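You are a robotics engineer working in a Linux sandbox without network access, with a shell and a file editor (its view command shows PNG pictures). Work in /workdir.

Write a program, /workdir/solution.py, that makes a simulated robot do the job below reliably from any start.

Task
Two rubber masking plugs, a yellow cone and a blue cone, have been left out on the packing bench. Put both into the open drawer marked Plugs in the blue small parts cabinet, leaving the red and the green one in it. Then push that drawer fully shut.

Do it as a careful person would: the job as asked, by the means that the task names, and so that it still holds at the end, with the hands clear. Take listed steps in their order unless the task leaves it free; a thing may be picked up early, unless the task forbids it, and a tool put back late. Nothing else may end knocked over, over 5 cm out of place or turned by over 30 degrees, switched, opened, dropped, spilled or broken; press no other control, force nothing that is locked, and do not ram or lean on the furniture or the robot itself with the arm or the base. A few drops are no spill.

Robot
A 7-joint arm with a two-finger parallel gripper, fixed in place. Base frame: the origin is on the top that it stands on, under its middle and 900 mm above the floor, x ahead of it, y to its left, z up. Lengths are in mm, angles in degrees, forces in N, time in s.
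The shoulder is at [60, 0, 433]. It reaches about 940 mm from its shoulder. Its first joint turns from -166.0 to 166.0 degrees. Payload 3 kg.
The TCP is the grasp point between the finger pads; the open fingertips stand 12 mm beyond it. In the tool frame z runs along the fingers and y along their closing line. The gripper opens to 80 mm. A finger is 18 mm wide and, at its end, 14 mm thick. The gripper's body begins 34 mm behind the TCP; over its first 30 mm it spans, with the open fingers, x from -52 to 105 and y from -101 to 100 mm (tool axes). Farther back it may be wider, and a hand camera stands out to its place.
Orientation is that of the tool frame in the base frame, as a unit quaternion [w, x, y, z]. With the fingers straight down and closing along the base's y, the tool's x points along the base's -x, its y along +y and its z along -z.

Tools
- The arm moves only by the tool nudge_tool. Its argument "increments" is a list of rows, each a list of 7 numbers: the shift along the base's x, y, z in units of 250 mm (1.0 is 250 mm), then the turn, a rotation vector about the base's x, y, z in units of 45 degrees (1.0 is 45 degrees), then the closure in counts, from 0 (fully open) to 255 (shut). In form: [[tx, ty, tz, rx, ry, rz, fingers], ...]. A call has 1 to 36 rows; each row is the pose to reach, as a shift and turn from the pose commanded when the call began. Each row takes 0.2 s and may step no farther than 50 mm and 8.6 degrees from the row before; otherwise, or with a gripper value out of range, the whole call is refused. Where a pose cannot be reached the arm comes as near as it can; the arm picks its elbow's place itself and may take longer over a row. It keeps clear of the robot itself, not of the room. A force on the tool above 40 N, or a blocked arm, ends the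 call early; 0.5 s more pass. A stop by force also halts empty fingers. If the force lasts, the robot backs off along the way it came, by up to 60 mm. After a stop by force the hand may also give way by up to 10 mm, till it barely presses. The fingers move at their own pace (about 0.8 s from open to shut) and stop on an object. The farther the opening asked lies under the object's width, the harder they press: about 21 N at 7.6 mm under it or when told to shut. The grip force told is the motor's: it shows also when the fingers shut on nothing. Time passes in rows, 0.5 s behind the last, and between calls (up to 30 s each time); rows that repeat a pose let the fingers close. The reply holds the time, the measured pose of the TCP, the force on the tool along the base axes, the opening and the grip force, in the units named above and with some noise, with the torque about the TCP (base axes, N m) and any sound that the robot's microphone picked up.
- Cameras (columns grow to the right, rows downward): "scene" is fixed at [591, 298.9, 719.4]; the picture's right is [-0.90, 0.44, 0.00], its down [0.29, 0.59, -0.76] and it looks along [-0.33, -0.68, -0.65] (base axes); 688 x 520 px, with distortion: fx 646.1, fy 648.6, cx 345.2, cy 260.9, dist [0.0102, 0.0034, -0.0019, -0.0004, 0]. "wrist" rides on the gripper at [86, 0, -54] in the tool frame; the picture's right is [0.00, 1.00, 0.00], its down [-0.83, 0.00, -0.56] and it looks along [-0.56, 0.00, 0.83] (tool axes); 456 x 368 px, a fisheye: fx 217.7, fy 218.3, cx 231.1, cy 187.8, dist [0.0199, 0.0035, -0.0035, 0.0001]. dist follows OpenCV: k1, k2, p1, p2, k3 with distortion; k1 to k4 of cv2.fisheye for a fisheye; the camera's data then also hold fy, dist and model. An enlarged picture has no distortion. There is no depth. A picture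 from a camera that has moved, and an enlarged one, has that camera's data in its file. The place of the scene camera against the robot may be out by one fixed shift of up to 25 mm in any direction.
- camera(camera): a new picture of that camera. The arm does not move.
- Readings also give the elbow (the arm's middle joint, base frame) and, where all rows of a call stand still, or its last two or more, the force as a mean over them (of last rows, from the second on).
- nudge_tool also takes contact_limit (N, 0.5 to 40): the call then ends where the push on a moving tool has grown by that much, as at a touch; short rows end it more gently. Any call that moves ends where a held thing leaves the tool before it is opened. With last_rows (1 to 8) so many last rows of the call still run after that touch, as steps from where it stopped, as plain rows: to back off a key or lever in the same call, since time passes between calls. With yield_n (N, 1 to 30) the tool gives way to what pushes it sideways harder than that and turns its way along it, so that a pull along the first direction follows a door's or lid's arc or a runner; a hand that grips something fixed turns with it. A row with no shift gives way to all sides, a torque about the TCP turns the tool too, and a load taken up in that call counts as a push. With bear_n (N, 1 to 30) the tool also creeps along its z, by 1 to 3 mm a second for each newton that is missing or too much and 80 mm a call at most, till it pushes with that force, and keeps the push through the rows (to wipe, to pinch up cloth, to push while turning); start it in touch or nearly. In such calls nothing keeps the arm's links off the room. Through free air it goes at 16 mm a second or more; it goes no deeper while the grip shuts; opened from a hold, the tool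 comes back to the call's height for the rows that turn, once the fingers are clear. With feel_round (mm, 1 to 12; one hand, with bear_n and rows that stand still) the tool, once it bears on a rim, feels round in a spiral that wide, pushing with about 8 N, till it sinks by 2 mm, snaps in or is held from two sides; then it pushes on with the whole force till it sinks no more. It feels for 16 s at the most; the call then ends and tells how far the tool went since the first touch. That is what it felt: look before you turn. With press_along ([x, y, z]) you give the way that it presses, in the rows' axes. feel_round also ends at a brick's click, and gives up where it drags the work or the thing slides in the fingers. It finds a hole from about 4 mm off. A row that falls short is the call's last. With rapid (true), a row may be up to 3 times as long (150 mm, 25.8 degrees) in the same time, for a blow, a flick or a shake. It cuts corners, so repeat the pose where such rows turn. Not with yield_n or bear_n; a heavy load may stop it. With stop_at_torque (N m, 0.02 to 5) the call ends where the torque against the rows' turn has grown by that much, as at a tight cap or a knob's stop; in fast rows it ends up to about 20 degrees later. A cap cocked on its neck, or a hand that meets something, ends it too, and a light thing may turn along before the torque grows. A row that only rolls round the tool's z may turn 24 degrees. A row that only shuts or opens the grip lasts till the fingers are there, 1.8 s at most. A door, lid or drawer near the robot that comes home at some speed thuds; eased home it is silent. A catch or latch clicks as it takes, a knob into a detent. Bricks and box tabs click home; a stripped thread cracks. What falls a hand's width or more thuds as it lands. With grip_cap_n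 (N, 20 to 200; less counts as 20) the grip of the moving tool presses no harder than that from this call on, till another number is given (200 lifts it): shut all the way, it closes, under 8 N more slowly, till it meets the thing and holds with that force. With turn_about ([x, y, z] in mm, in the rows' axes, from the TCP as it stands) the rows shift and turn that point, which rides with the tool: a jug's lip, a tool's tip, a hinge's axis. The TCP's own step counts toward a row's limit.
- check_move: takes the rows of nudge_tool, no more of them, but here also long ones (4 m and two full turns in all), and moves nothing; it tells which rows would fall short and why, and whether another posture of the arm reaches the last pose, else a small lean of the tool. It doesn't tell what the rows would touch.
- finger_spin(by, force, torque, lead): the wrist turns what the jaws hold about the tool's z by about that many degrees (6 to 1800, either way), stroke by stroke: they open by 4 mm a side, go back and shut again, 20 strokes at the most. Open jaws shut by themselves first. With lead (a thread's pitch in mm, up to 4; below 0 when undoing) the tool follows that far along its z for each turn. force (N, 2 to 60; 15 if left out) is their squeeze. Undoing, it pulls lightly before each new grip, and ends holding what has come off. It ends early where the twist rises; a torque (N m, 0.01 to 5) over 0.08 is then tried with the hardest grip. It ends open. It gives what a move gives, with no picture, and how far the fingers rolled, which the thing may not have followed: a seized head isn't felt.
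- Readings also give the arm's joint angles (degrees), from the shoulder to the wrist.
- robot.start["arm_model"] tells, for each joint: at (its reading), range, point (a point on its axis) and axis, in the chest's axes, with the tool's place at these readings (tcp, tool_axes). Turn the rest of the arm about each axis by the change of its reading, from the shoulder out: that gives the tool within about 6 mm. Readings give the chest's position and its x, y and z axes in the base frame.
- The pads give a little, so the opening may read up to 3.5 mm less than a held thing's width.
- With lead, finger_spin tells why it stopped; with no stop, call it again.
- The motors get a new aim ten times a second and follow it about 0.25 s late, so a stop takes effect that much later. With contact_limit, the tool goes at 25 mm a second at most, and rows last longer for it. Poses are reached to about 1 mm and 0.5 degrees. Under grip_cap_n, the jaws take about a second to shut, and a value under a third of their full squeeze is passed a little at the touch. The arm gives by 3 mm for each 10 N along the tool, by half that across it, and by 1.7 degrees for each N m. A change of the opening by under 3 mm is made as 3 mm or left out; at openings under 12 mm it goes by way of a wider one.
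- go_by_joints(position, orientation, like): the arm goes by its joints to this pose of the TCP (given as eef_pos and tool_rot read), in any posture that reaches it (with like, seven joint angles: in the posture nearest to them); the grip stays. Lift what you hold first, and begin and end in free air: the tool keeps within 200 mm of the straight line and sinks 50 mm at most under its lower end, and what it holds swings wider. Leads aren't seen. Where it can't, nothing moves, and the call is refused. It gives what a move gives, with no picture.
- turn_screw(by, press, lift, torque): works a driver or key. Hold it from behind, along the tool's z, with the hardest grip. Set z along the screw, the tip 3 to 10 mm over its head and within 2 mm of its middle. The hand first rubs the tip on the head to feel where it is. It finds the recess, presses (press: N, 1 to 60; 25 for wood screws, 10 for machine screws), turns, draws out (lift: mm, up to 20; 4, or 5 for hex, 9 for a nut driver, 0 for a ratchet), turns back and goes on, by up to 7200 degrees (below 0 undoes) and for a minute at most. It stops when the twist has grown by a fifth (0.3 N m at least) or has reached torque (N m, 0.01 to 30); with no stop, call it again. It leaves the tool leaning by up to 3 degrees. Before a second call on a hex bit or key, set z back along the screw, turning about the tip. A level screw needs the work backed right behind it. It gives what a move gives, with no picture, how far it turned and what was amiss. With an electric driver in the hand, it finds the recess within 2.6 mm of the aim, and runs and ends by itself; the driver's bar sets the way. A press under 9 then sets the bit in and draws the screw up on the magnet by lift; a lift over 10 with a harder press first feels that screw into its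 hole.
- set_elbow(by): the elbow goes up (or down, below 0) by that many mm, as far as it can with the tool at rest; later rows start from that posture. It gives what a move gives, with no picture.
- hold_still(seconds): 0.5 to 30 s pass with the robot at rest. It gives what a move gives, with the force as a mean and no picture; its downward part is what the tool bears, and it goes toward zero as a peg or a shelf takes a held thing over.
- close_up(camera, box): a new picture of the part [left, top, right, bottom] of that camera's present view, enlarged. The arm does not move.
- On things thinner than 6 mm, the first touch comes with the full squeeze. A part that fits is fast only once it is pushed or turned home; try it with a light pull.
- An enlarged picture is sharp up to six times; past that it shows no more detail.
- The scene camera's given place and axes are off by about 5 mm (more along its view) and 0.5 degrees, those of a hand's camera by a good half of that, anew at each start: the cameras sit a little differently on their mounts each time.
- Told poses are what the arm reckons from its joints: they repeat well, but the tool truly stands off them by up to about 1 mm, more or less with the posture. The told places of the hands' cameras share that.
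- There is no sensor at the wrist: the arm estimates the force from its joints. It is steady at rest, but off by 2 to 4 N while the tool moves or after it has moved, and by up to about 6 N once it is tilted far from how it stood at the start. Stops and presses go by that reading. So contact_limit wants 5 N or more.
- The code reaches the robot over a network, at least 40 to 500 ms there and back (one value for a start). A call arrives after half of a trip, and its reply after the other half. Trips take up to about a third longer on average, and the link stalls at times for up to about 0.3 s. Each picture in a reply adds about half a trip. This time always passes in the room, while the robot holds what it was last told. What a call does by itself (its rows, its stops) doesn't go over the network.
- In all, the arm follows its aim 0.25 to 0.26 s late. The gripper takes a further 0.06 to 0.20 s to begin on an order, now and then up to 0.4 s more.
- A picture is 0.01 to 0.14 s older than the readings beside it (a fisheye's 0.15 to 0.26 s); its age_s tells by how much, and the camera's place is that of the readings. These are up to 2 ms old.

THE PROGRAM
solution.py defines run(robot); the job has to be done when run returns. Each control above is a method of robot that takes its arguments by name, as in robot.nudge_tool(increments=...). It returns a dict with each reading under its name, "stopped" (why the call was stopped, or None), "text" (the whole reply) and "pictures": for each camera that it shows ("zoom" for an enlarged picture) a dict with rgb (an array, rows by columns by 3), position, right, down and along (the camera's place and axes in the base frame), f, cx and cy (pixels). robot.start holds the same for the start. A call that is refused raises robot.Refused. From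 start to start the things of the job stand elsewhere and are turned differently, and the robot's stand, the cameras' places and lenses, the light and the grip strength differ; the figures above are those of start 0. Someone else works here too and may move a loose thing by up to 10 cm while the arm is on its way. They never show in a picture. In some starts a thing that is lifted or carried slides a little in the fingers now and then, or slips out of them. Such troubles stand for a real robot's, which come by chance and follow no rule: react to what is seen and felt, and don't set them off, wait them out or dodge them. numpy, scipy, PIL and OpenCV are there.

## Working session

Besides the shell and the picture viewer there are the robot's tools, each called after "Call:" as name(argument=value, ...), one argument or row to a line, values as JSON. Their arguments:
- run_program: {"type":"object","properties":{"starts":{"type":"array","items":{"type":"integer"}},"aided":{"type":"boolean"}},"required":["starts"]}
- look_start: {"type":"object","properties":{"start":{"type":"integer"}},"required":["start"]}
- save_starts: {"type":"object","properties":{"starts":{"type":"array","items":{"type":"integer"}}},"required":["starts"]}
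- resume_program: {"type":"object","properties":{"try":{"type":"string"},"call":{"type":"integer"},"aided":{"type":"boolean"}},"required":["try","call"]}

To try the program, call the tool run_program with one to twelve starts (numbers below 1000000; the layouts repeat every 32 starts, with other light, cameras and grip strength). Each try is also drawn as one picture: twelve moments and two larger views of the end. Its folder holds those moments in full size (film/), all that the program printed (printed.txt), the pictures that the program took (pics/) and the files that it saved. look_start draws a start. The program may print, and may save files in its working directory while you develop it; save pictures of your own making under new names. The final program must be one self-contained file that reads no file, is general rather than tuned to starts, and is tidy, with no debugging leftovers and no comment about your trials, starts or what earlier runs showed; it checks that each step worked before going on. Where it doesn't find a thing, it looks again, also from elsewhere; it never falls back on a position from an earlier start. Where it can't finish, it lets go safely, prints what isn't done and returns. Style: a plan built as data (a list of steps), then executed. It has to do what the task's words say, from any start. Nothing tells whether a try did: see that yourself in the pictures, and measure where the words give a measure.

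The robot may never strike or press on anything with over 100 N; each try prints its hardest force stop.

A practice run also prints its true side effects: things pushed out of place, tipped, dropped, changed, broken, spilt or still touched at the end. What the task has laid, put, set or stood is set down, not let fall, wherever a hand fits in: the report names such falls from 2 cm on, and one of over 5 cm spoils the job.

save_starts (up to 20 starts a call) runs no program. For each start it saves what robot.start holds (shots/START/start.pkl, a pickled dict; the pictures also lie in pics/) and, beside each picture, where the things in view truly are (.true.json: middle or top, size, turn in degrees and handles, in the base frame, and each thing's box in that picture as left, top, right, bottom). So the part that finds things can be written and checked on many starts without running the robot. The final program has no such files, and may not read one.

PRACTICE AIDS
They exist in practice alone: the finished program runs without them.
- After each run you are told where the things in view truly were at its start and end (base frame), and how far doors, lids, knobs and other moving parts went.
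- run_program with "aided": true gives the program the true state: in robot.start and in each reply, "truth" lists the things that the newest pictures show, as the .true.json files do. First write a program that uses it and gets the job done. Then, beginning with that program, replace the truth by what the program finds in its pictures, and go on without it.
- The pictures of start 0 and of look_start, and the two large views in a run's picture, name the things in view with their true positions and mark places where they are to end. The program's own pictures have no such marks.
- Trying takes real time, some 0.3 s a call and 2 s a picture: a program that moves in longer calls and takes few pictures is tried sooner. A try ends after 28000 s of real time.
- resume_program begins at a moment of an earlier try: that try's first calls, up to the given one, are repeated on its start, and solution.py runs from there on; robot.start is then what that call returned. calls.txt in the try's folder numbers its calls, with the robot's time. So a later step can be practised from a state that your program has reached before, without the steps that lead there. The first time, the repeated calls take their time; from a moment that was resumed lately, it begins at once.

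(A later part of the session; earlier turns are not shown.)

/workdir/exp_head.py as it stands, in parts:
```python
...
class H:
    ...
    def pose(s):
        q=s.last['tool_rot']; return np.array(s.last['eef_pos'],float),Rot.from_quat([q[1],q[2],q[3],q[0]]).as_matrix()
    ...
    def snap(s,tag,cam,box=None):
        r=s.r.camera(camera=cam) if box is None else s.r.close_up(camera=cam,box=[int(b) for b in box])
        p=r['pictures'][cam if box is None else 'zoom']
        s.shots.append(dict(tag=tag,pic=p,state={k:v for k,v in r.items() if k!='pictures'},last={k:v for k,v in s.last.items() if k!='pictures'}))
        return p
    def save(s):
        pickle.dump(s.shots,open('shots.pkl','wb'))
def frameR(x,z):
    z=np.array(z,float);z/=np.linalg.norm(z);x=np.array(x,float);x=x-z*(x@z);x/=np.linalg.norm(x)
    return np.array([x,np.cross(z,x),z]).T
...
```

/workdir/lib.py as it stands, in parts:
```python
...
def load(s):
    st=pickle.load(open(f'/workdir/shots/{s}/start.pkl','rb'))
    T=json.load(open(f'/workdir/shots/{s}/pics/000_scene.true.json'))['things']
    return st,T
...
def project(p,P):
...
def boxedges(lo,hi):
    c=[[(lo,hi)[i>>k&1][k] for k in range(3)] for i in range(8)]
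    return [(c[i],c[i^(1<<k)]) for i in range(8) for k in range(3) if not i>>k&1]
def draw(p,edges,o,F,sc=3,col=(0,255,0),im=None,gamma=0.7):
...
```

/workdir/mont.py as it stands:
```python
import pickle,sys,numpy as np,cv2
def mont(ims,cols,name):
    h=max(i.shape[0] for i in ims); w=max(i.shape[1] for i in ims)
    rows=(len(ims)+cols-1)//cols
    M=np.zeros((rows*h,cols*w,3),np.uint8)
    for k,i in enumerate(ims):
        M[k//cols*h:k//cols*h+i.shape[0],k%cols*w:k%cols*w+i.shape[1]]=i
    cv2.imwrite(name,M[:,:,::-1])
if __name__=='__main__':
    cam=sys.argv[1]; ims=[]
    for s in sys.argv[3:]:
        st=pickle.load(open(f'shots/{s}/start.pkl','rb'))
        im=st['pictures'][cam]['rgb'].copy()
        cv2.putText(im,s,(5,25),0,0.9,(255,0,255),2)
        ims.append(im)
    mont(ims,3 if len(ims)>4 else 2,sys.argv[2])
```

View /workdir/v/a.png

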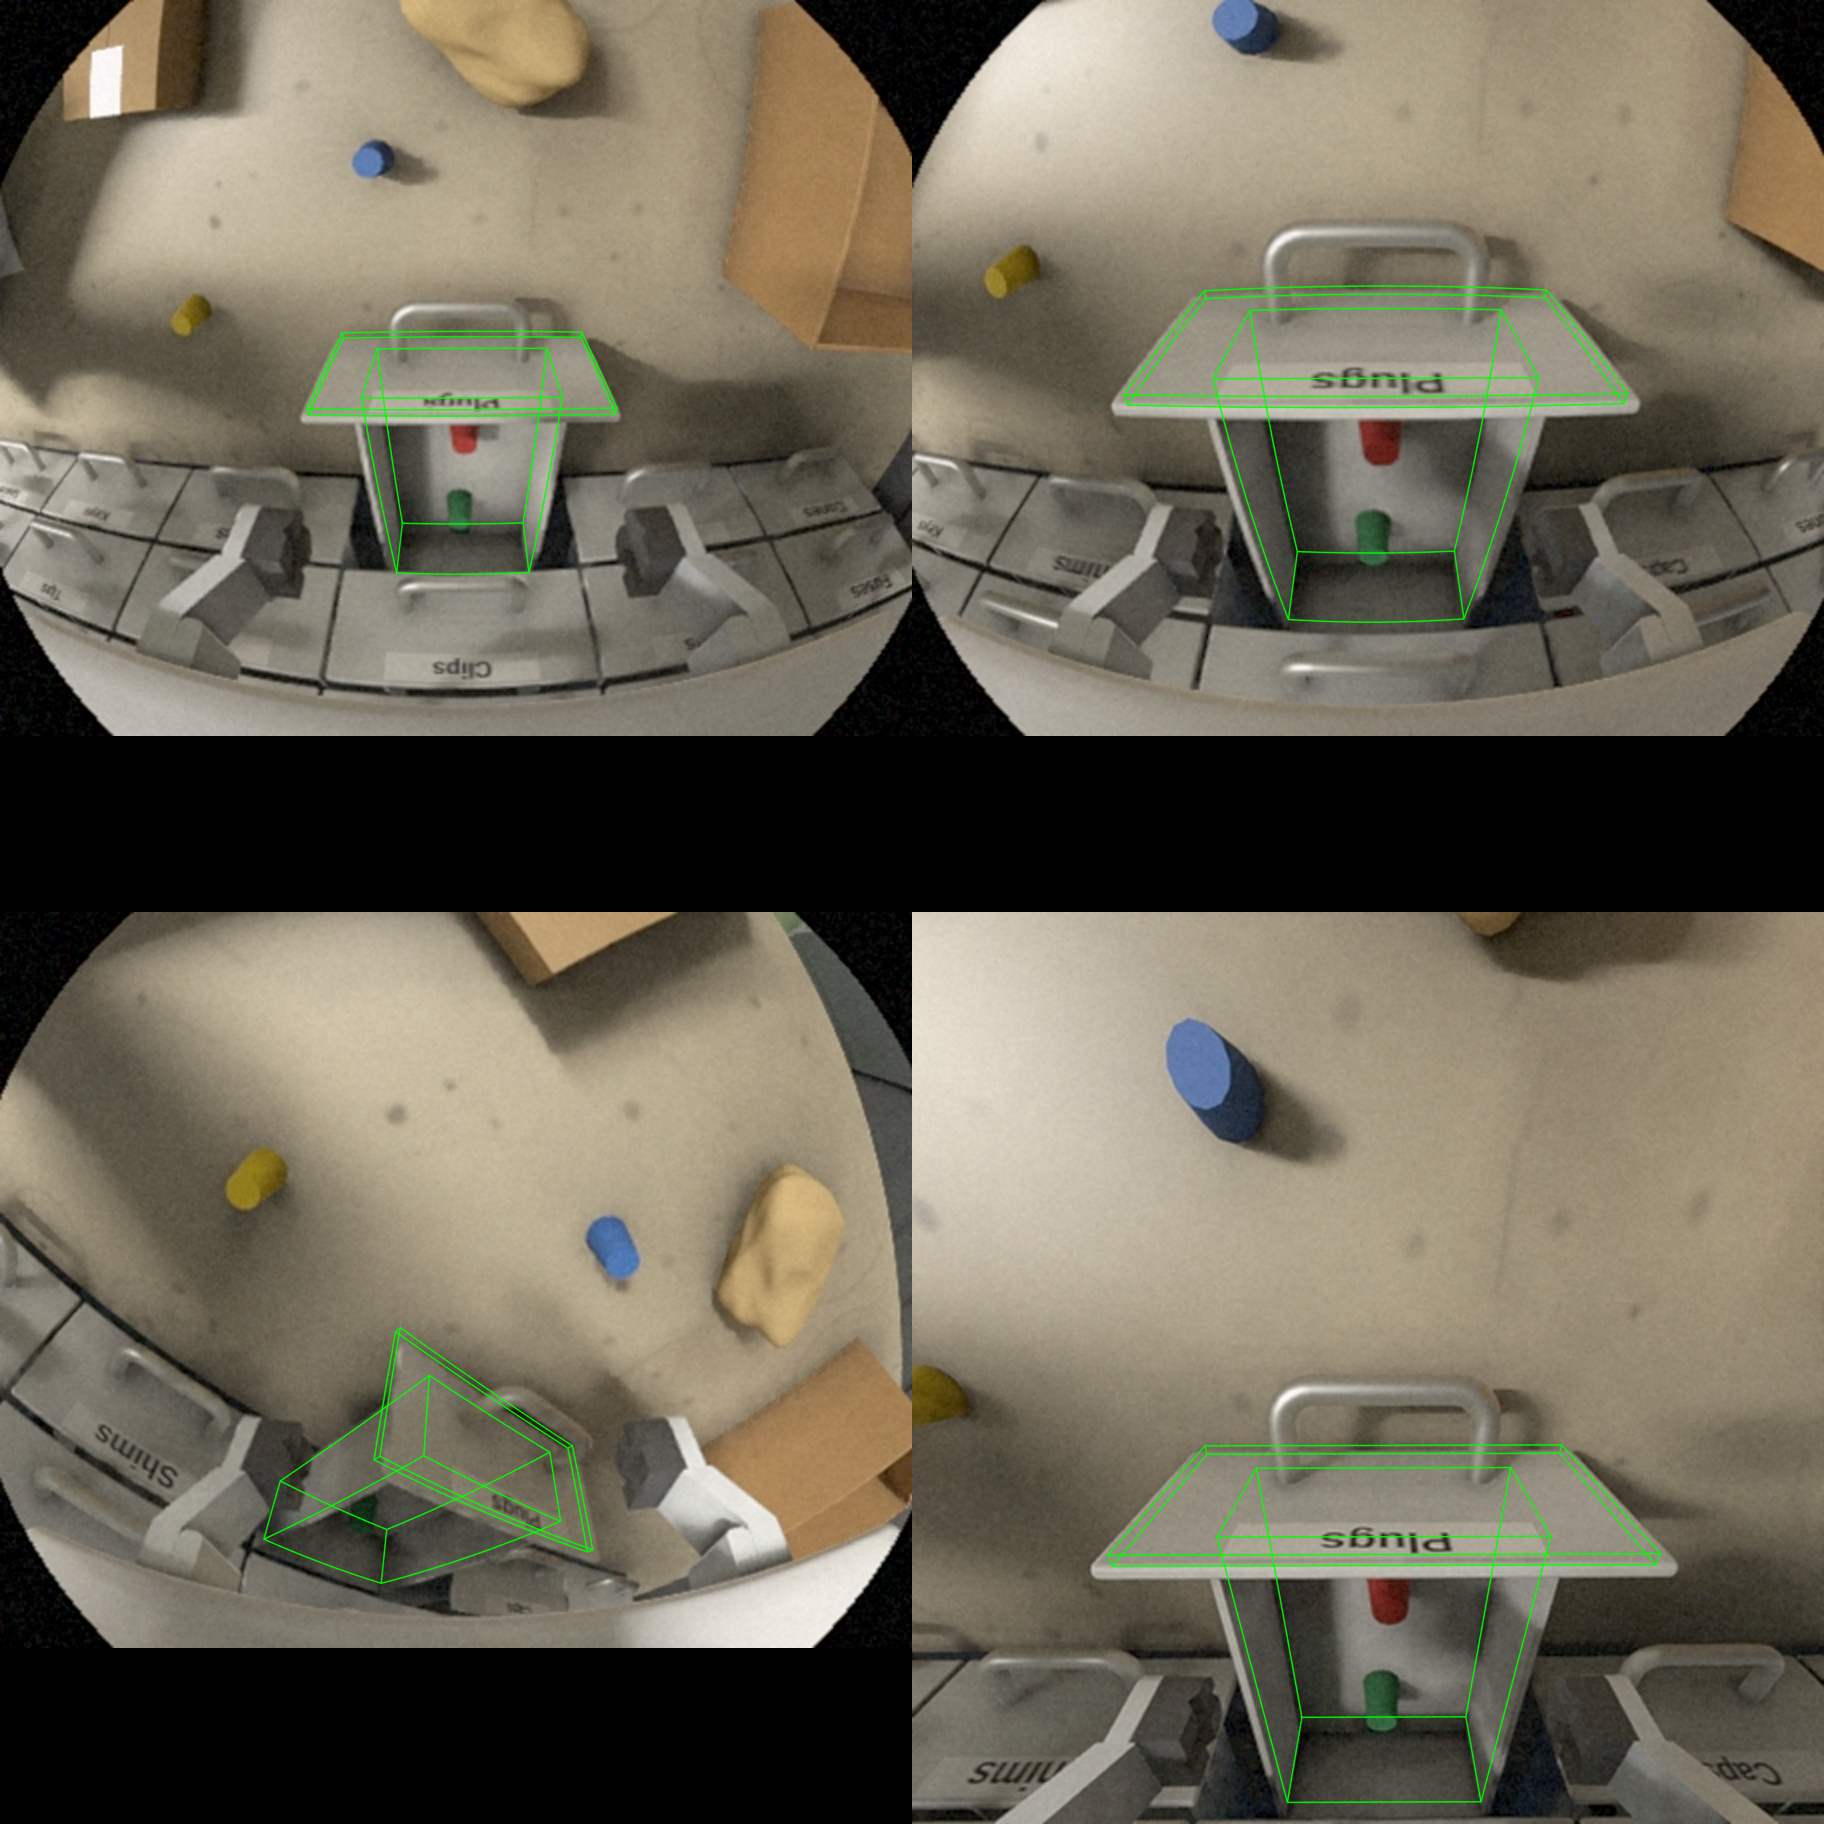

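```bash
cd /workdir; cat exp_head.py > solution.py; cat >> solution.py <<'EOF'
def run(robot):
    h=H(robot)
    o=np.array([512.4,212.8,0]); a=np.array([-1,1,0])/2**.5; F=np.array([[a[1],-a[0],0],a,[0,0,1]]).T
    W=lambda p:o+F@np.array(p,float)
    RR=lambda x,z=(0,0,-1):F@frameR(x,z)
    import io,contextlib
    def go(p,R=None,**k):
        with contextlib.redirect_stdout(io.StringIO()): h.go(W(p),R,**k)
        if h.last['stopped']: print('STOP',p,h.last['stopped'])
    def probe(tag,p0,p1):
        go(p0,R0); go(p0,R0)
        f0=np.array(h.last['force'])
        go(p1,R0,step=1,contact_limit=5)
        print(tag,(h.pose()[0]-o)@F,(np.array(h.last['force'])-f0)@F,h.last['joint angles'])
        go(p0,R0,step=10)
    R0=RR([0,1,0])
    go([-100,140,420]); go([-100,140,330],R0,g=255)
    go([0,110,150],R0)
    probe('panel top',[40,61,120],[40,61,90])
    probe('wall top +',[56,36,105],[56,36,72])
    probe('wall top -',[-56,36,105],[-56,36,72])
    go([0,34,105],R0,g=178)
    probe('floor',[0,34,62],[0,34,28])
    h.snap('in','scene',[100,200,420,440])
    probe('u+',[0,34,48],[30,34,48])
    probe('u-',[0,34,48],[-30,34,48])
    probe('v-',[0,34,66],[0,10,66])
    probe('v+',[0,34,48],[0,50,48])
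    go([0,34,130],R0,g=0)
    go([0,130,200],R0)
    go([0,130,200],RR([-1,0,0]))
    h.snap('side','wrist')
    go([0,130,200],RR([0,-1,0]))
    for i,(p,z) in enumerate([([0,120,130],[0,0,-1]),([0,110,150],[0,-.35,-1]),([-60,110,130],[0,-.35,-1]),([60,110,130],[0,-.35,-1])]):
        go(p,RR([0,-1,0],z)); h.snap(f'top{i}','wrist')
    h.save()
EOF
```

```text
(no output)
```

Call:
run_program(
  starts=[5],
)

```text
start 5: the program ran to its end; ended at 90 s after 50 calls; force stops 0; side effects: none; picture: runs/007_start5/film.png
truly, at the start (base frame, mm): masking cone middle [319.0, 145.0, 13.0], turned 160.0 degrees; parts plugs top [536.0, 189.0, 21.0], turned -135.0 degrees; masking cone middle [354.0, 305.0, 13.0], turned 47.0 degrees; plugs parts drawer middle [512.0, 213.0, 40.0], slid to 130.0 (shut 0.0, open 152.0); size six parts drawer middle [489.0, 6.0, 298.0], slid to 0.0 (shut 0.0, open 152.0); size five parts drawer middle [604.0, 121.0, 298.0], slid to 0.0 (shut 0.0, open 152.0); pins parts drawer middle [489.0, 6.0, 212.0], slid to 0.0 (shut 0.0, open 152.0); size eight parts drawer middle [374.0, -109.0, 298.0], slid to 0.0 (shut 0.0, open 152.0); rivets parts drawer middle [604.0, 121.0, 212.0], slid to 0.0 (shut 0.0, open 152.0); springs parts drawer middle [374.0, -109.0, 212.0], slid to 0.0 (shut 0.0, open 152.0); ties parts drawer middle [489.0, 6.0, 126.0], slid to 0.0 (shut 0.0, open 152.0); clips parts drawer middle [604.0, 121.0, 126.0], slid to 0.0 (shut 0.0, open 152.0); tips parts drawer middle [374.0, -109.0, 126.0], slid to 0.0 (shut 0.0, open 152.0); spray nozzle middle [371.0, -106.0, 128.0], turned -147.0 degrees; size four parts drawer middle [719.0, 236.0, 298.0], slid to 0.0 (shut 0.0, open 152.0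); spray nozzle middle [427.0, -164.0, 128.0], turned -131.0 degrees
truly, at the end (base frame, mm): masking cone middle [319.0, 145.0, 13.0], turned 160.0 degrees; parts plugs top [535.0, 190.0, 21.0], turned -135.0 degrees; masking cone middle [354.0, 305.0, 13.0], turned 47.0 degrees; plugs parts drawer middle [512.0, 214.0, 40.0], slid to 130.8 (shut 0.0, open 152.0); masking cone middle [509.0, 220.0, 34.0], turned -135.0 degrees; packing paper wad middle [352.0, 401.0, 21.0]; masking cone middle [563.0, 161.0, 34.0], turned -138.0 degrees; clips parts drawer middle [604.0, 121.0, 126.0], slid to -0.0 (shut 0.0, open 152.0); rivets parts drawer middle [604.0, 121.0, 212.0], slid to 0.0 (shut 0.0, open 152.0); lamps parts drawer middle [719.0, 236.0, 126.0], slid to 0.0 (shut 0.0, open 152.0); shipping carton middle [580.0, 566.0, 50.0], turned -135.0 degrees; circlips parts drawer middle [719.0, 236.0, 212.0], slid to 0.0 (shut 0.0, open 152.0); caps parts drawer middle [719.0, 236.0, 40.0], slid to -0.0 (shut 0.0, open 152.0); masking cap middle [718.0, 241.0, 29.0], turned -134.0 degrees; size five parts drawer middle [604.0, 121.0, 298.0], slid to -0.0 (shut 0.0, open 152.0); size four parts drawer middle [719.0, 236.0, 298.0], slid to 0.0 (shut 0.0, open 152.0)
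truly, parts that move: plugs parts drawer slides from 0 (shut) to 152 (open) mm: 130 at the start, 130 to 130.8 on the way, 130.8 at the end; size six parts drawer slides from 0 (shut) to 152 (open) mm: 0 at the start, 0 to 0 on the way, -0 at the end; size five parts drawer slides from 0 (shut) to 152 (open) mm: 0 at the start, 0 to 0 on the way, -0 at the end; pins parts drawer slides from 0 (shut) to 152 (open) mm: 0 at the start, 0 to 0 on the way, 0 at the end; size eight parts drawer slides from 0 (shut) to 152 (open) mm: 0 at the start, 0 to 0 on the way, 0 at the end; rivets parts drawer slides from 0 (shut) to 152 (open) mm: 0 at the start, 0 to 0 on the way, 0 at the end; springs parts drawer slides from 0 (shut) to 152 (open) mm: 0 at the start, 0 to 0 on the way, 0 at the end; ties parts drawer slides from 0 (shut) to 152 (open) mm: 0 at the start, 0 to 0 on the way, 0 at the end
STOP [40, 61, 90] stopped in row 19: the force on the tool changed by as much as was asked; the commanded pose now lies on the row's line, as far along as the tool got
panel top [ 39.39  61.31 104.4 ] [-0.57 -0.99  1.1 ] [8.6, 35.7, 20.1, 128.1, -32.7, 21.5, 101.0]
STOP [56, 36, 72] stopped in row 5: the arm was blocked (hand on something outside); the commanded pose is now the measured one
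wall top + [ 58.34  40.66 104.5 ] [0.07 0.64 0.2 ] [7.8, 37.7, 20.0, 124.0, -31.5, 22.8, 97.5]
STOP [-56, 36, 105] stopped in row 2: the arm was blocked (hand on something outside); the commanded pose is now the measured one
STOP [-56, 36, 105] stopped in row 4: the arm was blocked; the commanded pose is now the measured one
STOP [-56, 36, 72] stopped in row 6: the arm was blocked (hand on something outside); the commanded pose is now the measured one
wall top - [-34.65  44.26 103.5 ] [ 0.21 -1.06  0.8 ] [6.8, 29.4, 15.4, 141.0, -35.7, 12.1, 98.8]
STOP [-56, 36, 105] stopped in row 3: the arm was blocked (hand on something outside); the commanded pose is now the measured one
STOP [0, 34, 105] stopped in row 2: the arm was blocked; the commanded pose is now the measured one
STOP [0, 34, 28] stopped in row 27: the force on the tool changed by as much as was asked; the commanded pose now lies on the row's line, as far along as the tool got
floor [ 0.07 34.15 37.8 ] [1.06 0.64 1.3 ] [13.5, 42.7, 9.3, 129.1, -36.2, 10.6, 101.3]
STOP [30, 34, 48] stopped in row 21: the force on the tool changed by as much as was asked; the commanded pose now lies on the row's line, as far along as the tool got
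u+ [17.89 34.58 47.8 ] [-3.18 -0.64  0.8 ] [13.1, 42.3, 11.2, 127.1, -33.9, 13.2, 99.7]
STOP [-30, 34, 48] stopped in row 22: the force on the tool changed by as much as was asked; the commanded pose now lies on the row's line, as far along as the tool got
u- [-17.96  33.66  47.6 ] [-0.14 -0.28  0.1 ] [13.2, 39.9, 8.7, 133.1, -35.4, 9.2, 99.8]
STOP [0, 10, 66] stopped in row 13: the force on the tool changed by as much as was asked; the commanded pose now lies on the row's line, as far along as the tool got
v- [-0.14 25.31 65.9 ] [-0.78  2.33  0.2 ] [11.3, 38.2, 11.2, 131.4, -32.9, 12.7, 97.2]
STOP [0, 50, 48] stopped in row 14: the force on the tool changed by as much as was asked; the commanded pose now lies on the row's line, as far along as the tool got
v+ [ 0.   44.83 48.3 ] [ 0.35 -0.35 -1.  ] [15.4, 40.6, 9.1, 130.8, -33.3, 10.8, 99.8]
```

```bash
cd /workdir; cat > arm.py <<'EOF'
import numpy as np
DH=[(0,333,0),(0,0,-90),(0,316,90),(82.5,0,90),(-82.5,384,-90),(0,0,90),(88,0,90)]
def panda_q(r):
    r=np.radians(np.asarray(r,float));q=r.copy();q[...,3]=-r[...,3];q[...,5]=np.pi-r[...,5];q[...,6]=r[...,6]+np.pi/4;return q
def frames(r):
    q=panda_q(r);T=np.eye(4);T[:3,3]=[60,0,100];out=[T]
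    for (a,d,al),t in zip(DH,q):
        al=np.radians(al);ca,sa,c,s=np.cos(al),np.sin(al),np.cos(t),np.sin(t)
        T=T@np.array([[c,-s,0,a],[s*ca,c*ca,-sa,-d*sa],[s*sa,c*sa,ca,d*ca],[0,0,0,1]]);out.append(T)
    t=np.radians(135);c,s=np.cos(t),np.sin(t)
    out.append(T@np.array([[c,-s,0,0],[s,c,0,0],[0,0,1,207],[0,0,0,1]]))
    return out
SPH={1:[(0,-75,0,55),(0,-30,0,58),(0,0,-120,60),(0,0,-170,60)],2:[(0,0,30,58),(0,0,75,55),(0,-120,0,58),(0,-170,0,58)],
3:[(0,0,-60,55),(0,0,-100,60),(82,58,0,54),(82,20,0,55)],4:[(0,0,20,55),(0,0,58,54),(-82,95,0,58),(-82,60,0,55)],
5:[(0,50,0,52),(0,82,0,48),(0,0,-220,58),(0,45,-180,45),(0,75,-140,32),(0,85,-100,30),(0,92,-60,32)],6:[(0,0,9,50),(45,0,0,48),(88,35,0,46),(88,0,0,46),(88,-25,0,46)],7:[(0,0,70,45),(40,40,82,35),(62,62,85,22)]}
def spheres(r):
    Fs=frames(r);return [(k,Fs[k][:3,:3]@s[:3]+Fs[k][:3,3],s[3]) for k in SPH for s in map(np.array,SPH[k])]
EOF
python3 - <<'EOF'
from lib import *
from arm import *
from mont import mont
st,T=load(5)
Fs=frames(st['arm_model']['at']);print(Fs[-1],st['eef_pos'],Fs[4][:3,3],st['elbow'])
o=np.array([512.4,212.8,0]); a=np.array([-1,1,0])/2**.5; F=np.array([[a[1],-a[0],0],a,[0,0,1]]).T
for q in ([8.6, 35.7, 20.1, 128.1, -32.7, 21.5, 101.0],[7.8, 37.7, 20.0, 124.0, -31.5, 22.8, 97.5],[6.8, 29.4, 15.4, 141.0, -35.7, 12.1, 98.8],[13.5, 42.7, 9.3, 129.1, -36.2, 10.6, 101.3],[11.3, 38.2, 11.2, 131.4, -32.9, 12.7, 97.2]):
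    print((frames(q)[-1][:3,3]-o)@F, sorted([(round(float(((c-o)@F)[1]-r),1),k,np.round((c-o)@F).tolist()) for k,c,r in spheres(q)])[:3])
ims=[]
def ov(p,q,shift):
    p=dict(p);p['position']=p['position']-np.array(shift);im=p['rgb'].copy()
    for k,c,r in spheres(q):
        uv=project(p,c);d=(c-p['position'])@p['along']
        if d>50: cv2.circle(im,tuple(int(x) for x in uv),int(p['f']*r/d),[(255,0,0),(0,255,0),(0,255,255)][k%3],1)
    return im
S=pickle.load(open('runs/007_start5/shots.pkl','rb'))
ims.append(ov(S[0]['pic'],S[0]['last']['joint angles'],[5,-18,0]))
S2=pickle.load(open('runs/005_start5/shots.pkl','rb'))
ims.append(ov(S2[0]['pic'],S2[0]['last']['joint angles'],[5,-18,0]))
ims.append(ov(S2[12]['pic'],S2[12]['last']['joint angles'],[5,-18,0]))
st,T=load(9);ims.append(ov(st['pictures']['scene'],st['joint angles'],[8,10,0]))
mont(ims,2,'v/a.png')
mont([s['pic']['rgb'] for s in S[1:]],3,'v/b.png')
EOF
```

```text
[[ -1.     0.    -0.   503.1 ]
 [  0.     1.     0.     0.09]
 [  0.     0.    -1.   411.89]
 [  0.     0.     0.     1.  ]] [503.2, -0.0, 411.8] [ 48.39  -0.35 759.39] [47.9, -0.1, 759.2]
[ 38.5   60.9  103.76] [(-62.0, 4, [-274.0, -8.0, 633.0]), (-36.6, 4, [-149.0, 21.0, 581.0]), (-36.3, 4, [-162.0, 19.0, 613.0])]
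[ 57.98  41.13 104.07] [(-68.9, 4, [-271.0, -15.0, 623.0]), (-47.6, 4, [-144.0, 10.0, 576.0]), (-46.7, 4, [-157.0, 8.0, 608.0])]
[-34.24  44.03 103.97] [(-58.4, 4, [-304.0, -4.0, 662.0]), (-41.8, 4, [-187.0, 16.0, 591.0]), (-40.2, 4, [-195.0, 15.0, 626.0])]
[-0.27 33.4  37.87] [(-68.8, 4, [-254.0, -15.0, 604.0]), (-52.0, 4, [-139.0, 6.0, 529.0]), (-50.3, 4, [-146.0, 5.0, 563.0])]
[-0.1  24.86 65.84] [(-67.2, 4, [-270.0, -13.0, 624.0]), (-51.9, 4, [-153.0, 6.0, 554.0]), (-50.2, 5, [-137.0, 8.0, 487.0])]
```

View /workdir/v/a.png

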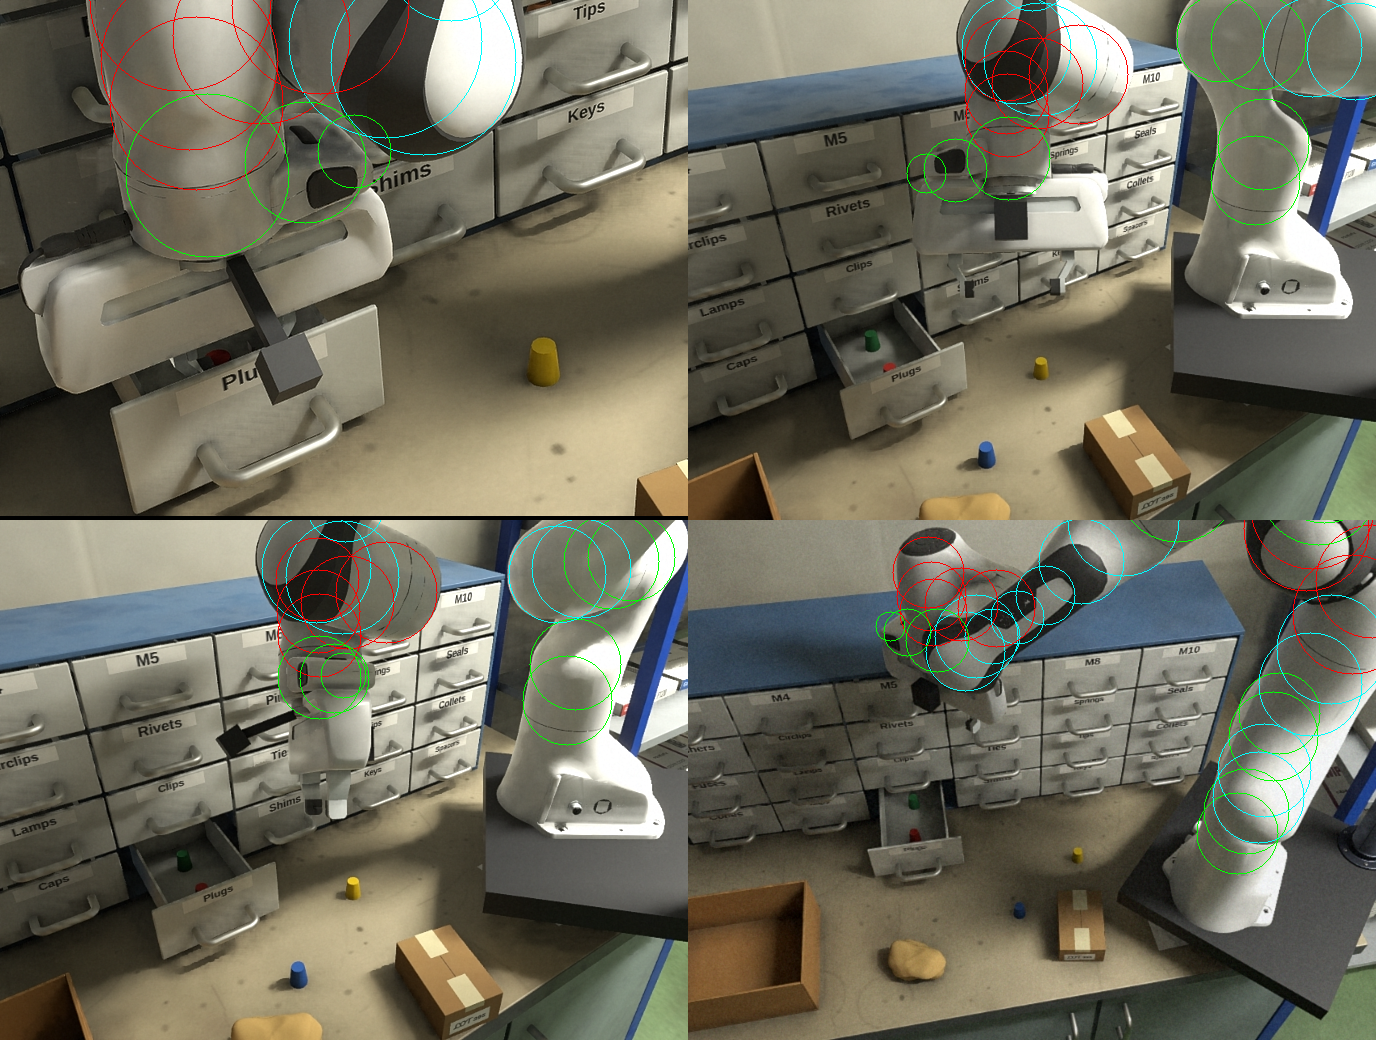

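View /workdir/v/b.png

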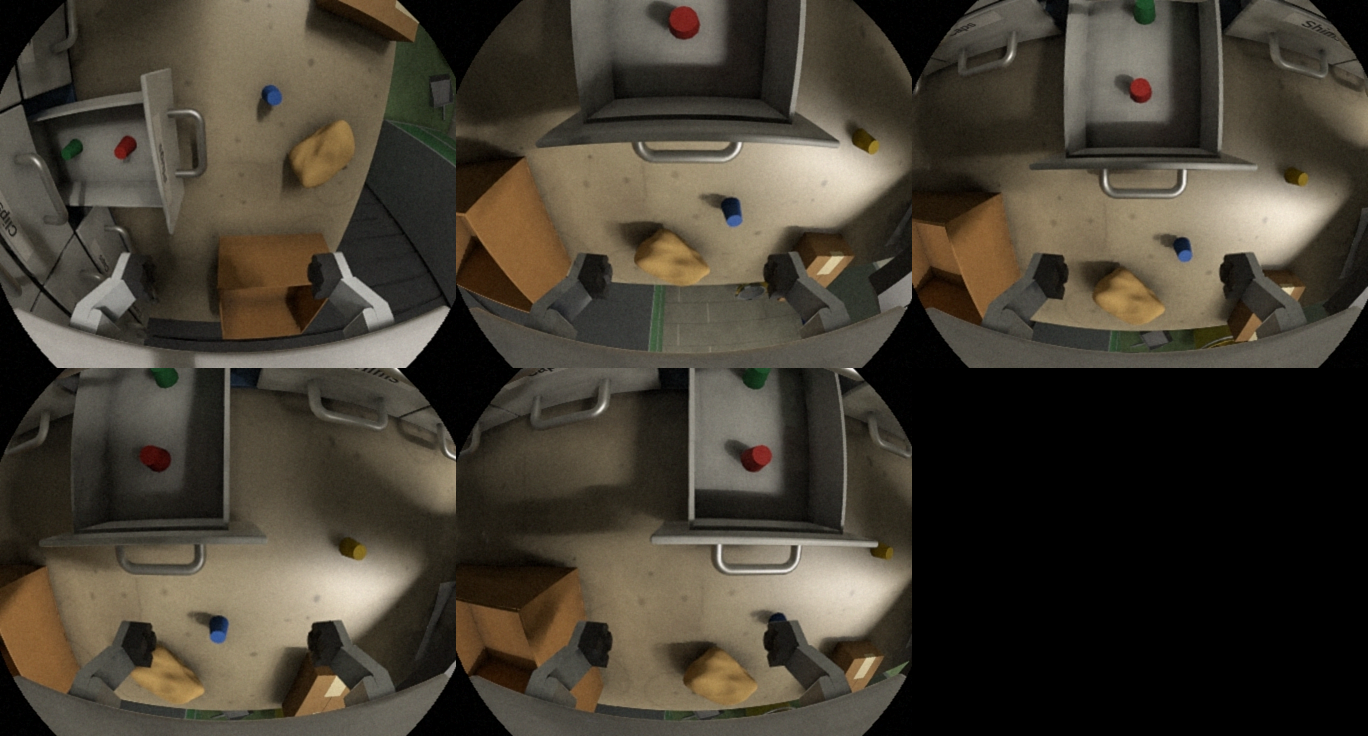

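```bash
cd /workdir; python3 - <<'EOF'
from lib import *
from arm import *
from mont import mont
o=np.array([512.4,212.8,0]); a=np.array([-1,1,0])/2**.5; F=np.array([[a[1],-a[0],0],a,[0,0,1]]).T
def hd(c):
    best=1e9
    for k in range(-3,3):
        for z in (39,125,211,297):
            best=min(best,np.linalg.norm([max(abs(c[0]-163*k)-35,0),max(c[1]+31,0),c[2]-z])-5)
    return min(best,np.hypot(max(c[1]+67,0),max(c[2]-355,0)))
for q in ([8.6, 35.7, 20.1, 128.1, -32.7, 21.5, 101.0],[7.8, 37.7, 20.0, 124.0, -31.5, 22.8, 97.5],[6.8, 29.4, 15.4, 141.0, -35.7, 12.1, 98.8],[13.5, 42.7, 9.3, 129.1, -36.2, 10.6, 101.3],[11.3, 38.2, 11.2, 131.4, -32.9, 12.7, 97.2]):
    print((frames(q)[-1][:3,3]-o)@F, sorted([(round(float(hd((c-o)@F)-r),1),k,np.round((c-o)@F).tolist()) for k,c,r in spheres(q)])[:3])
S={s['tag']:s['pic'] for s in pickle.load(open('runs/007_start5/shots.pkl','rb'))}
E=boxedges([-80,59,11],[80,63,92])+boxedges([-58,-120,21],[58,59,70])+boxedges([-35,63,39],[35,99,39])
mont([draw(S[k],E,o,F,2) for k in ['side','top1','top2','top3']],2,'v/a.png')
EOF
```

```text
[ 38.5   60.9  103.76] [(12.3, 6, [-45.0, 34.0, 311.0]), (30.8, 6, [-2.0, 52.0, 311.0]), (40.8, 6, [40.0, 60.0, 286.0])]
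[ 57.98  41.13 104.07] [(-3.6, 6, [-29.0, 19.0, 310.0]), (13.4, 6, [14.0, 34.0, 311.0]), (24.3, 6, [57.0, 40.0, 286.0])]
[-34.24  44.03 103.97] [(-3.2, 6, [-122.0, 19.0, 310.0]), (24.3, 6, [-37.0, 43.0, 286.0]), (24.7, 6, [-37.0, 43.0, 311.0])]
[-0.27 33.4  37.87] [(11.9, 6, [-85.0, 7.0, 245.0]), (12.8, 6, [-43.0, 25.0, 245.0]), (13.8, 6, [-0.0, 33.0, 220.0])]
[-0.1  24.86 65.84] [(3.7, 6, [-44.0, 20.0, 273.0]), (4.7, 6, [-87.0, 5.0, 273.0]), (6.1, 6, [-1.0, 25.0, 308.0])]
```

View /workdir/v/a.png

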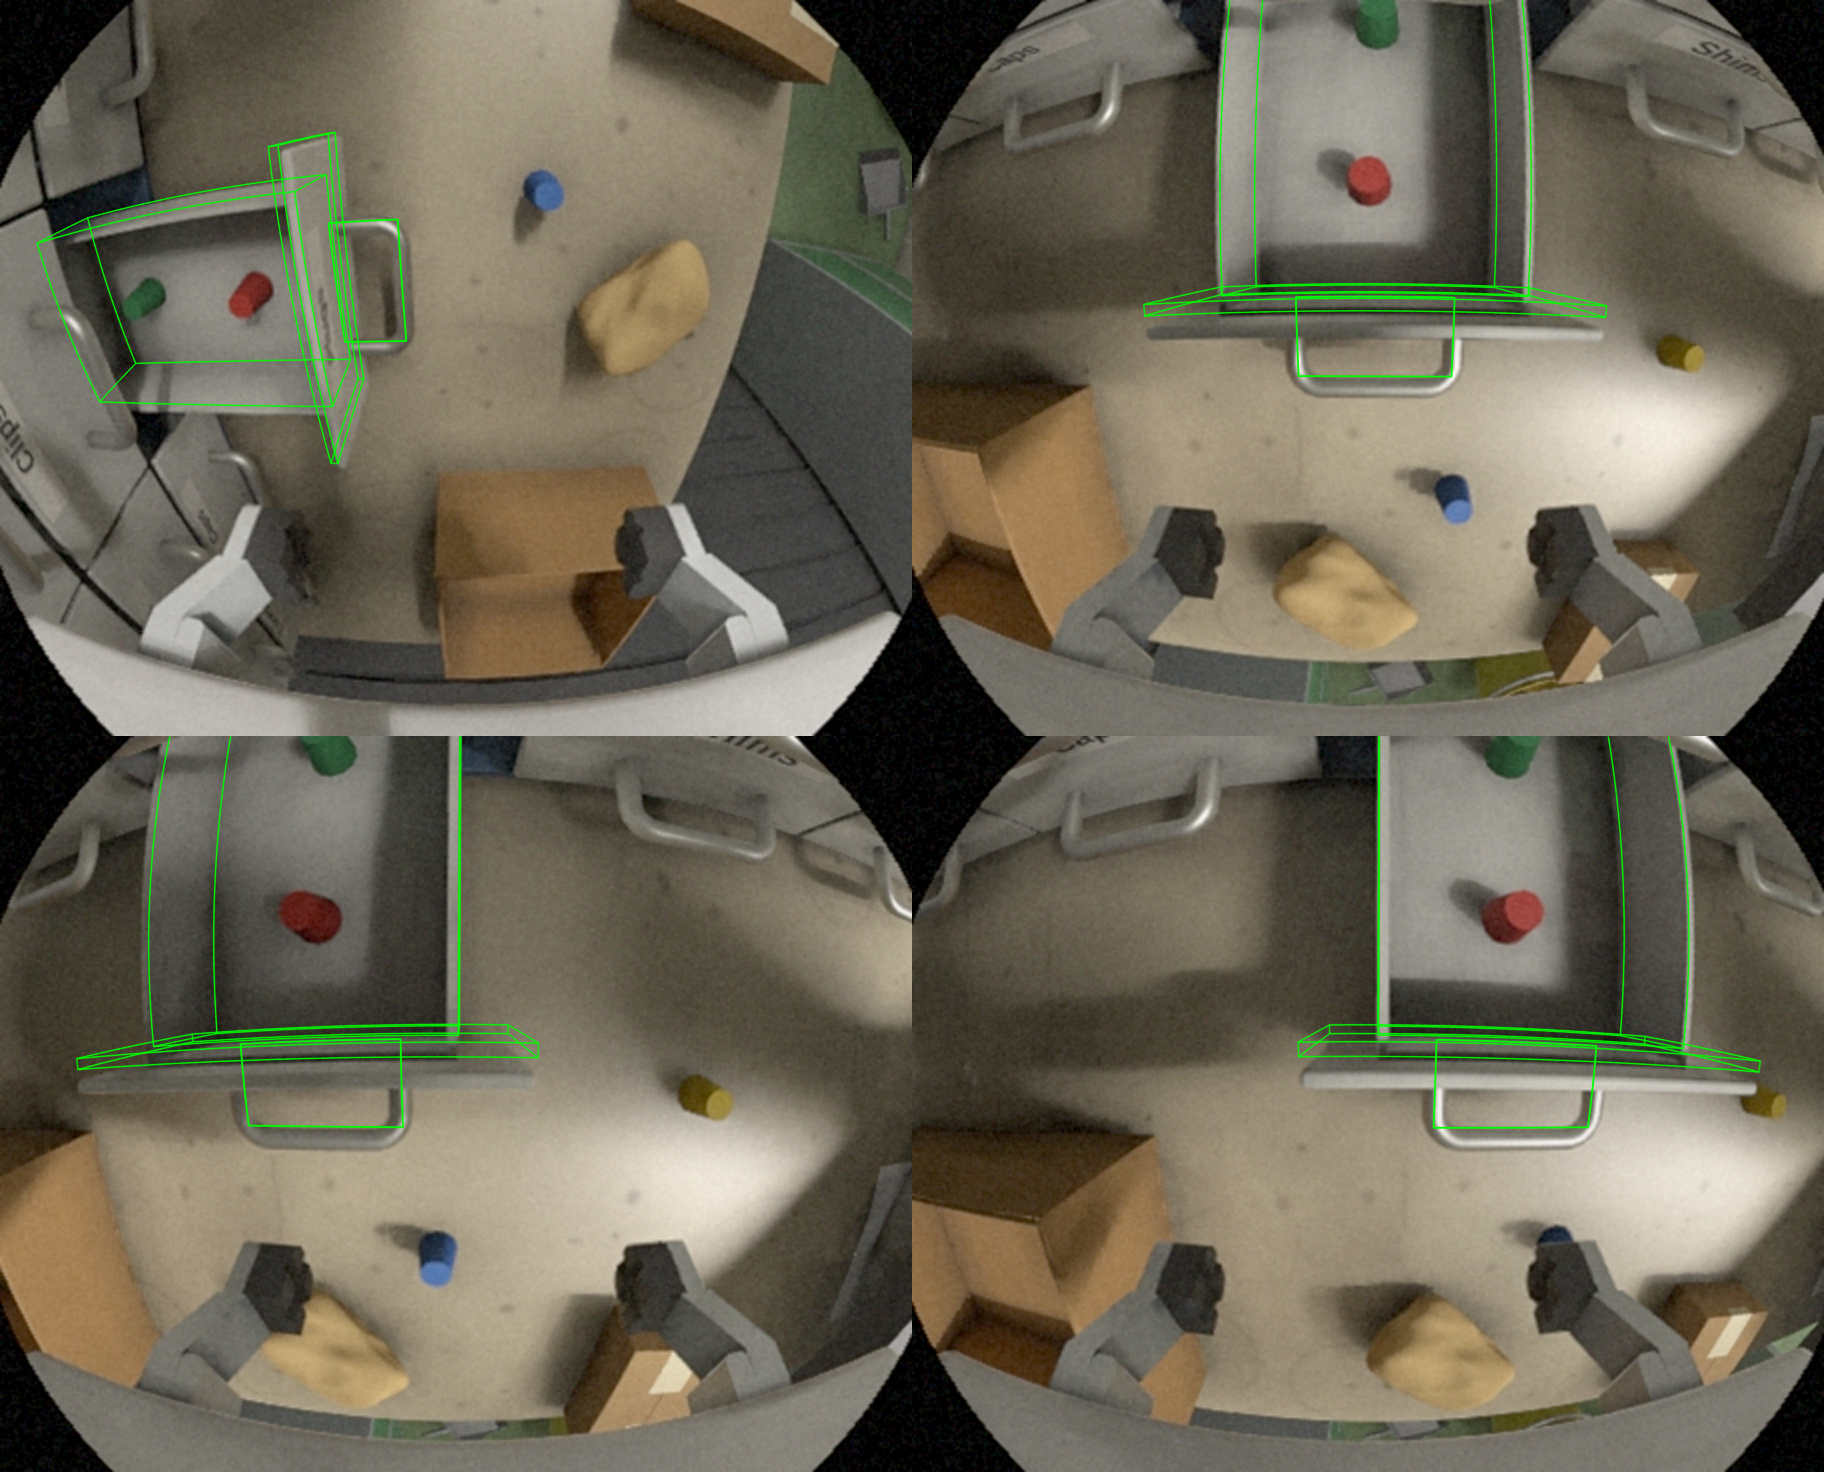

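```bash
cd /workdir; cat > nul.py <<'EOF'
from lib import *
from arm import *
SG=np.array([1,1,1,-1,1,-1,1.])
def jac(r):
    Fs=frames(r);p=Fs[-1][:3,3]
    J=np.array([np.r_[np.cross(f[:3,2],p-f[:3,3])/1000,f[:3,2]] for f in Fs[1:8]]).T*SG
    return Fs[-1],J
def track(q0,q1,w=np.ones(7),n=30):
    q=np.array(q0,float);T0=frames(q0)[-1];T1=frames(q1)[-1]
    rv=Rot.from_matrix(T1[:3,:3]@T0[:3,:3].T).as_rotvec()
    for s in np.linspace(0,1,n)[1:]:
        p=T0[:3,3]*(1-s)+T1[:3,3]*s;R=Rot.from_rotvec(rv*s).as_matrix()@T0[:3,:3]
        for _ in range(2):
            T,J=jac(q);e=np.r_[(p-T[:3,3])/1000,Rot.from_matrix(R@T[:3,:3].T).as_rotvec()]
            Wi=np.diag(1/w);q+=np.degrees(Wi@J.T@np.linalg.solve(J@Wi@J.T+1e-8*np.eye(6),e))
    return q
if __name__=='__main__':
  seqs=[[[0.23,-16.67,-0.21,139.75,-0.07,56.94,0.08],[17.2, -33.2, 22.0, 150.3, 13.4, 61.6, 29.4],[8.0, -25.9, 34.4, 157.5, 19.8, 46.0, 70.4],[1.2, 16.2, 33.8, 141.7, -20.0, 26.1, 97.3],[4.0, 28.2, 21.8, 136.8, -30.9, 19.4, 98.1],[28.0, 32.1, 10.0, 137.4, -26.7, 12.3, 107.5],[15.0, 18.2, 15.0, 156.4, -38.1, 7.2, 67.3],[30.1, 30.7, -7.4, 151.3, -64.4, -4.0, 59.4],[6.4, 11.6, 26.3, 158.8, -26.4, 12.1, 58.5],[32.8, 31.7, 6.7, 128.5, -10.1, 20.1, 109.6]],
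  [[0.23,-16.67,-0.21,139.75,-0.07,56.94,0.08],[8.9, -24.7, 11.9, 143.7, 5.6, 60.6, 17.0],[18.6, -33.5, 23.4, 148.8, 14.1, 63.2, 32.0],[71.4, -5.2, -32.0, 160.4, 72.2, 28.1, -131.8],[71.5, -5.3, -31.7, 160.8, 73.4, 27.5, -132.7],[66.8, -4.8, -27.3, 160.5, 73.6, 28.4, -42.6],[62.4, -4.8, -23.1, 160.5, 73.6, 29.0, 47.2]]]
  for s in seqs:
    for a,b in zip(s,s[1:]): print(np.array(b),track(a,b)-b)
EOF
python3 nul.py
```

```text
[ 17.2 -33.2  22.  150.3  13.4  61.6  29.4] [-0.09 -0.02  0.08 -0.    0.06  0.01 -0.05]
[  8.  -25.9  34.4 157.5  19.8  46.   70.4] [-0.15 -0.04  0.16 -0.01  0.11  0.03 -0.08]
[  1.2  16.2  33.8 141.7 -20.   26.1  97.3] [ 0.61 -0.12 -0.56  0.03  0.42 -0.07 -0.3 ]
[  4.   28.2  21.8 136.8 -30.9  19.4  98.1] [-0.49  0.11  0.42 -0.05 -0.55  0.13  0.39]
[ 28.   32.1  10.  137.4 -26.7  12.3 107.5] [ -7.05   1.1    5.45  -1.04 -10.4    2.03   7.55]
[ 15.   18.2  15.  156.4 -38.1   7.2  67.3] [-3.34  0.45  2.54 -0.48 -3.93  0.77  2.92]
[ 30.1  30.7  -7.4 151.3 -64.4  -4.   59.4] [-0.13  0.01  0.09 -0.06 -0.29  0.06  0.24]
[  6.4  11.6  26.3 158.8 -26.4  12.1  58.5] [-0.09  0.01  0.08 -0.01 -0.07  0.01  0.05]
[ 32.8  31.7   6.7 128.5 -10.1  20.1 109.6] [-4.3   0.39  3.64 -0.23 -5.44  0.49  3.87]
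[  8.9 -24.7  11.9 143.7   5.6  60.6  17. ] [-0.06 -0.01  0.06 -0.    0.03  0.   -0.02]
[ 18.6 -33.5  23.4 148.8  14.1  63.2  32. ] [ 0.02  0.   -0.02  0.   -0.01 -0.    0.01]
[  71.4   -5.2  -32.   160.4   72.2   28.1 -131.8] [ 0.94 -0.06 -0.95  0.01 -0.09 -0.09  0.05]
[  71.5   -5.3  -31.7  160.8   73.4   27.5 -132.7] [ 0.14 -0.01 -0.14  0.   -0.01 -0.01  0.01]
[ 66.8  -4.8 -27.3 160.5  73.6  28.4 -42.6] [ 2.6  -0.13 -2.62  0.03 -0.2  -0.23  0.1 ]
[ 62.4  -4.8 -23.1 160.5  73.6  29.   47.2] [ 2.55 -0.11 -2.57  0.02 -0.19 -0.21  0.1 ]
```

```bash
cd /workdir; (cat exp_head.py arm.py) > solution.py; cat >> solution.py <<'EOF'
def run(robot):
    h=H(robot)
    def gj(q):
        T=frames(q)[-1];x,y,z,w=Rot.from_matrix(T[:3,:3]).as_quat()
        t=h.last['t']
        try:
            h.last=robot.go_by_joints(position=T[:3,3].tolist(),orientation=[w,x,y,z],like=[float(a) for a in q])
            print(q,'->',np.array(h.last['joint angles'])-q,h.pose()[0]-T[:3,3],'dt',round(h.last['t']-t,1),h.last['stopped'],[l for l in h.last['text'].split('\n') if l.split(':')[0] not in('t','eef_pos','tool_rot','force','wrist_torque','grip_width','grasp_force','joint angles','elbow','chest position','chest axes')])
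        except robot.Refused as e: print(q,'refused',e)
    gj([30,-10,0,140,0,50,30])
    gj([10,-10,30,140,10,50,100])
    gj([50,10,-10,140,20,30,-150])
    gj([51,10,-10,140,20,30,-150])
    gj([70,10,-40,130,60,40,60])
    gj([40,5,0,150,0,30,40])
    p,R=h.pose();print(p)
    def cm(t,R1):
        r=robot.check_move(increments=[[*((np.array(t)-p)/250).tolist(),*(Rot.from_matrix(R1@R.T).as_rotvec(degrees=True)/45).tolist(),0]])
        print(t,{k:v for k,v in r.items() if k in('text','stopped')},list(r))
    cm([300,100,21],R)
    cm([240,100,21],R)
    cm([200,100,21],R)
    cm([159,74,16],frameR([0,0,1],[-1,0,-1]))
    cm([159,74,16],frameR([0,0,1],[-1,0,-.6]))
    cm([159,74,16],frameR([0,0,-1],[-1,0,-1]))
    cm([100,150,140],R)
    cm([100,180,90],R)
EOF
```

```text
(no output)
```

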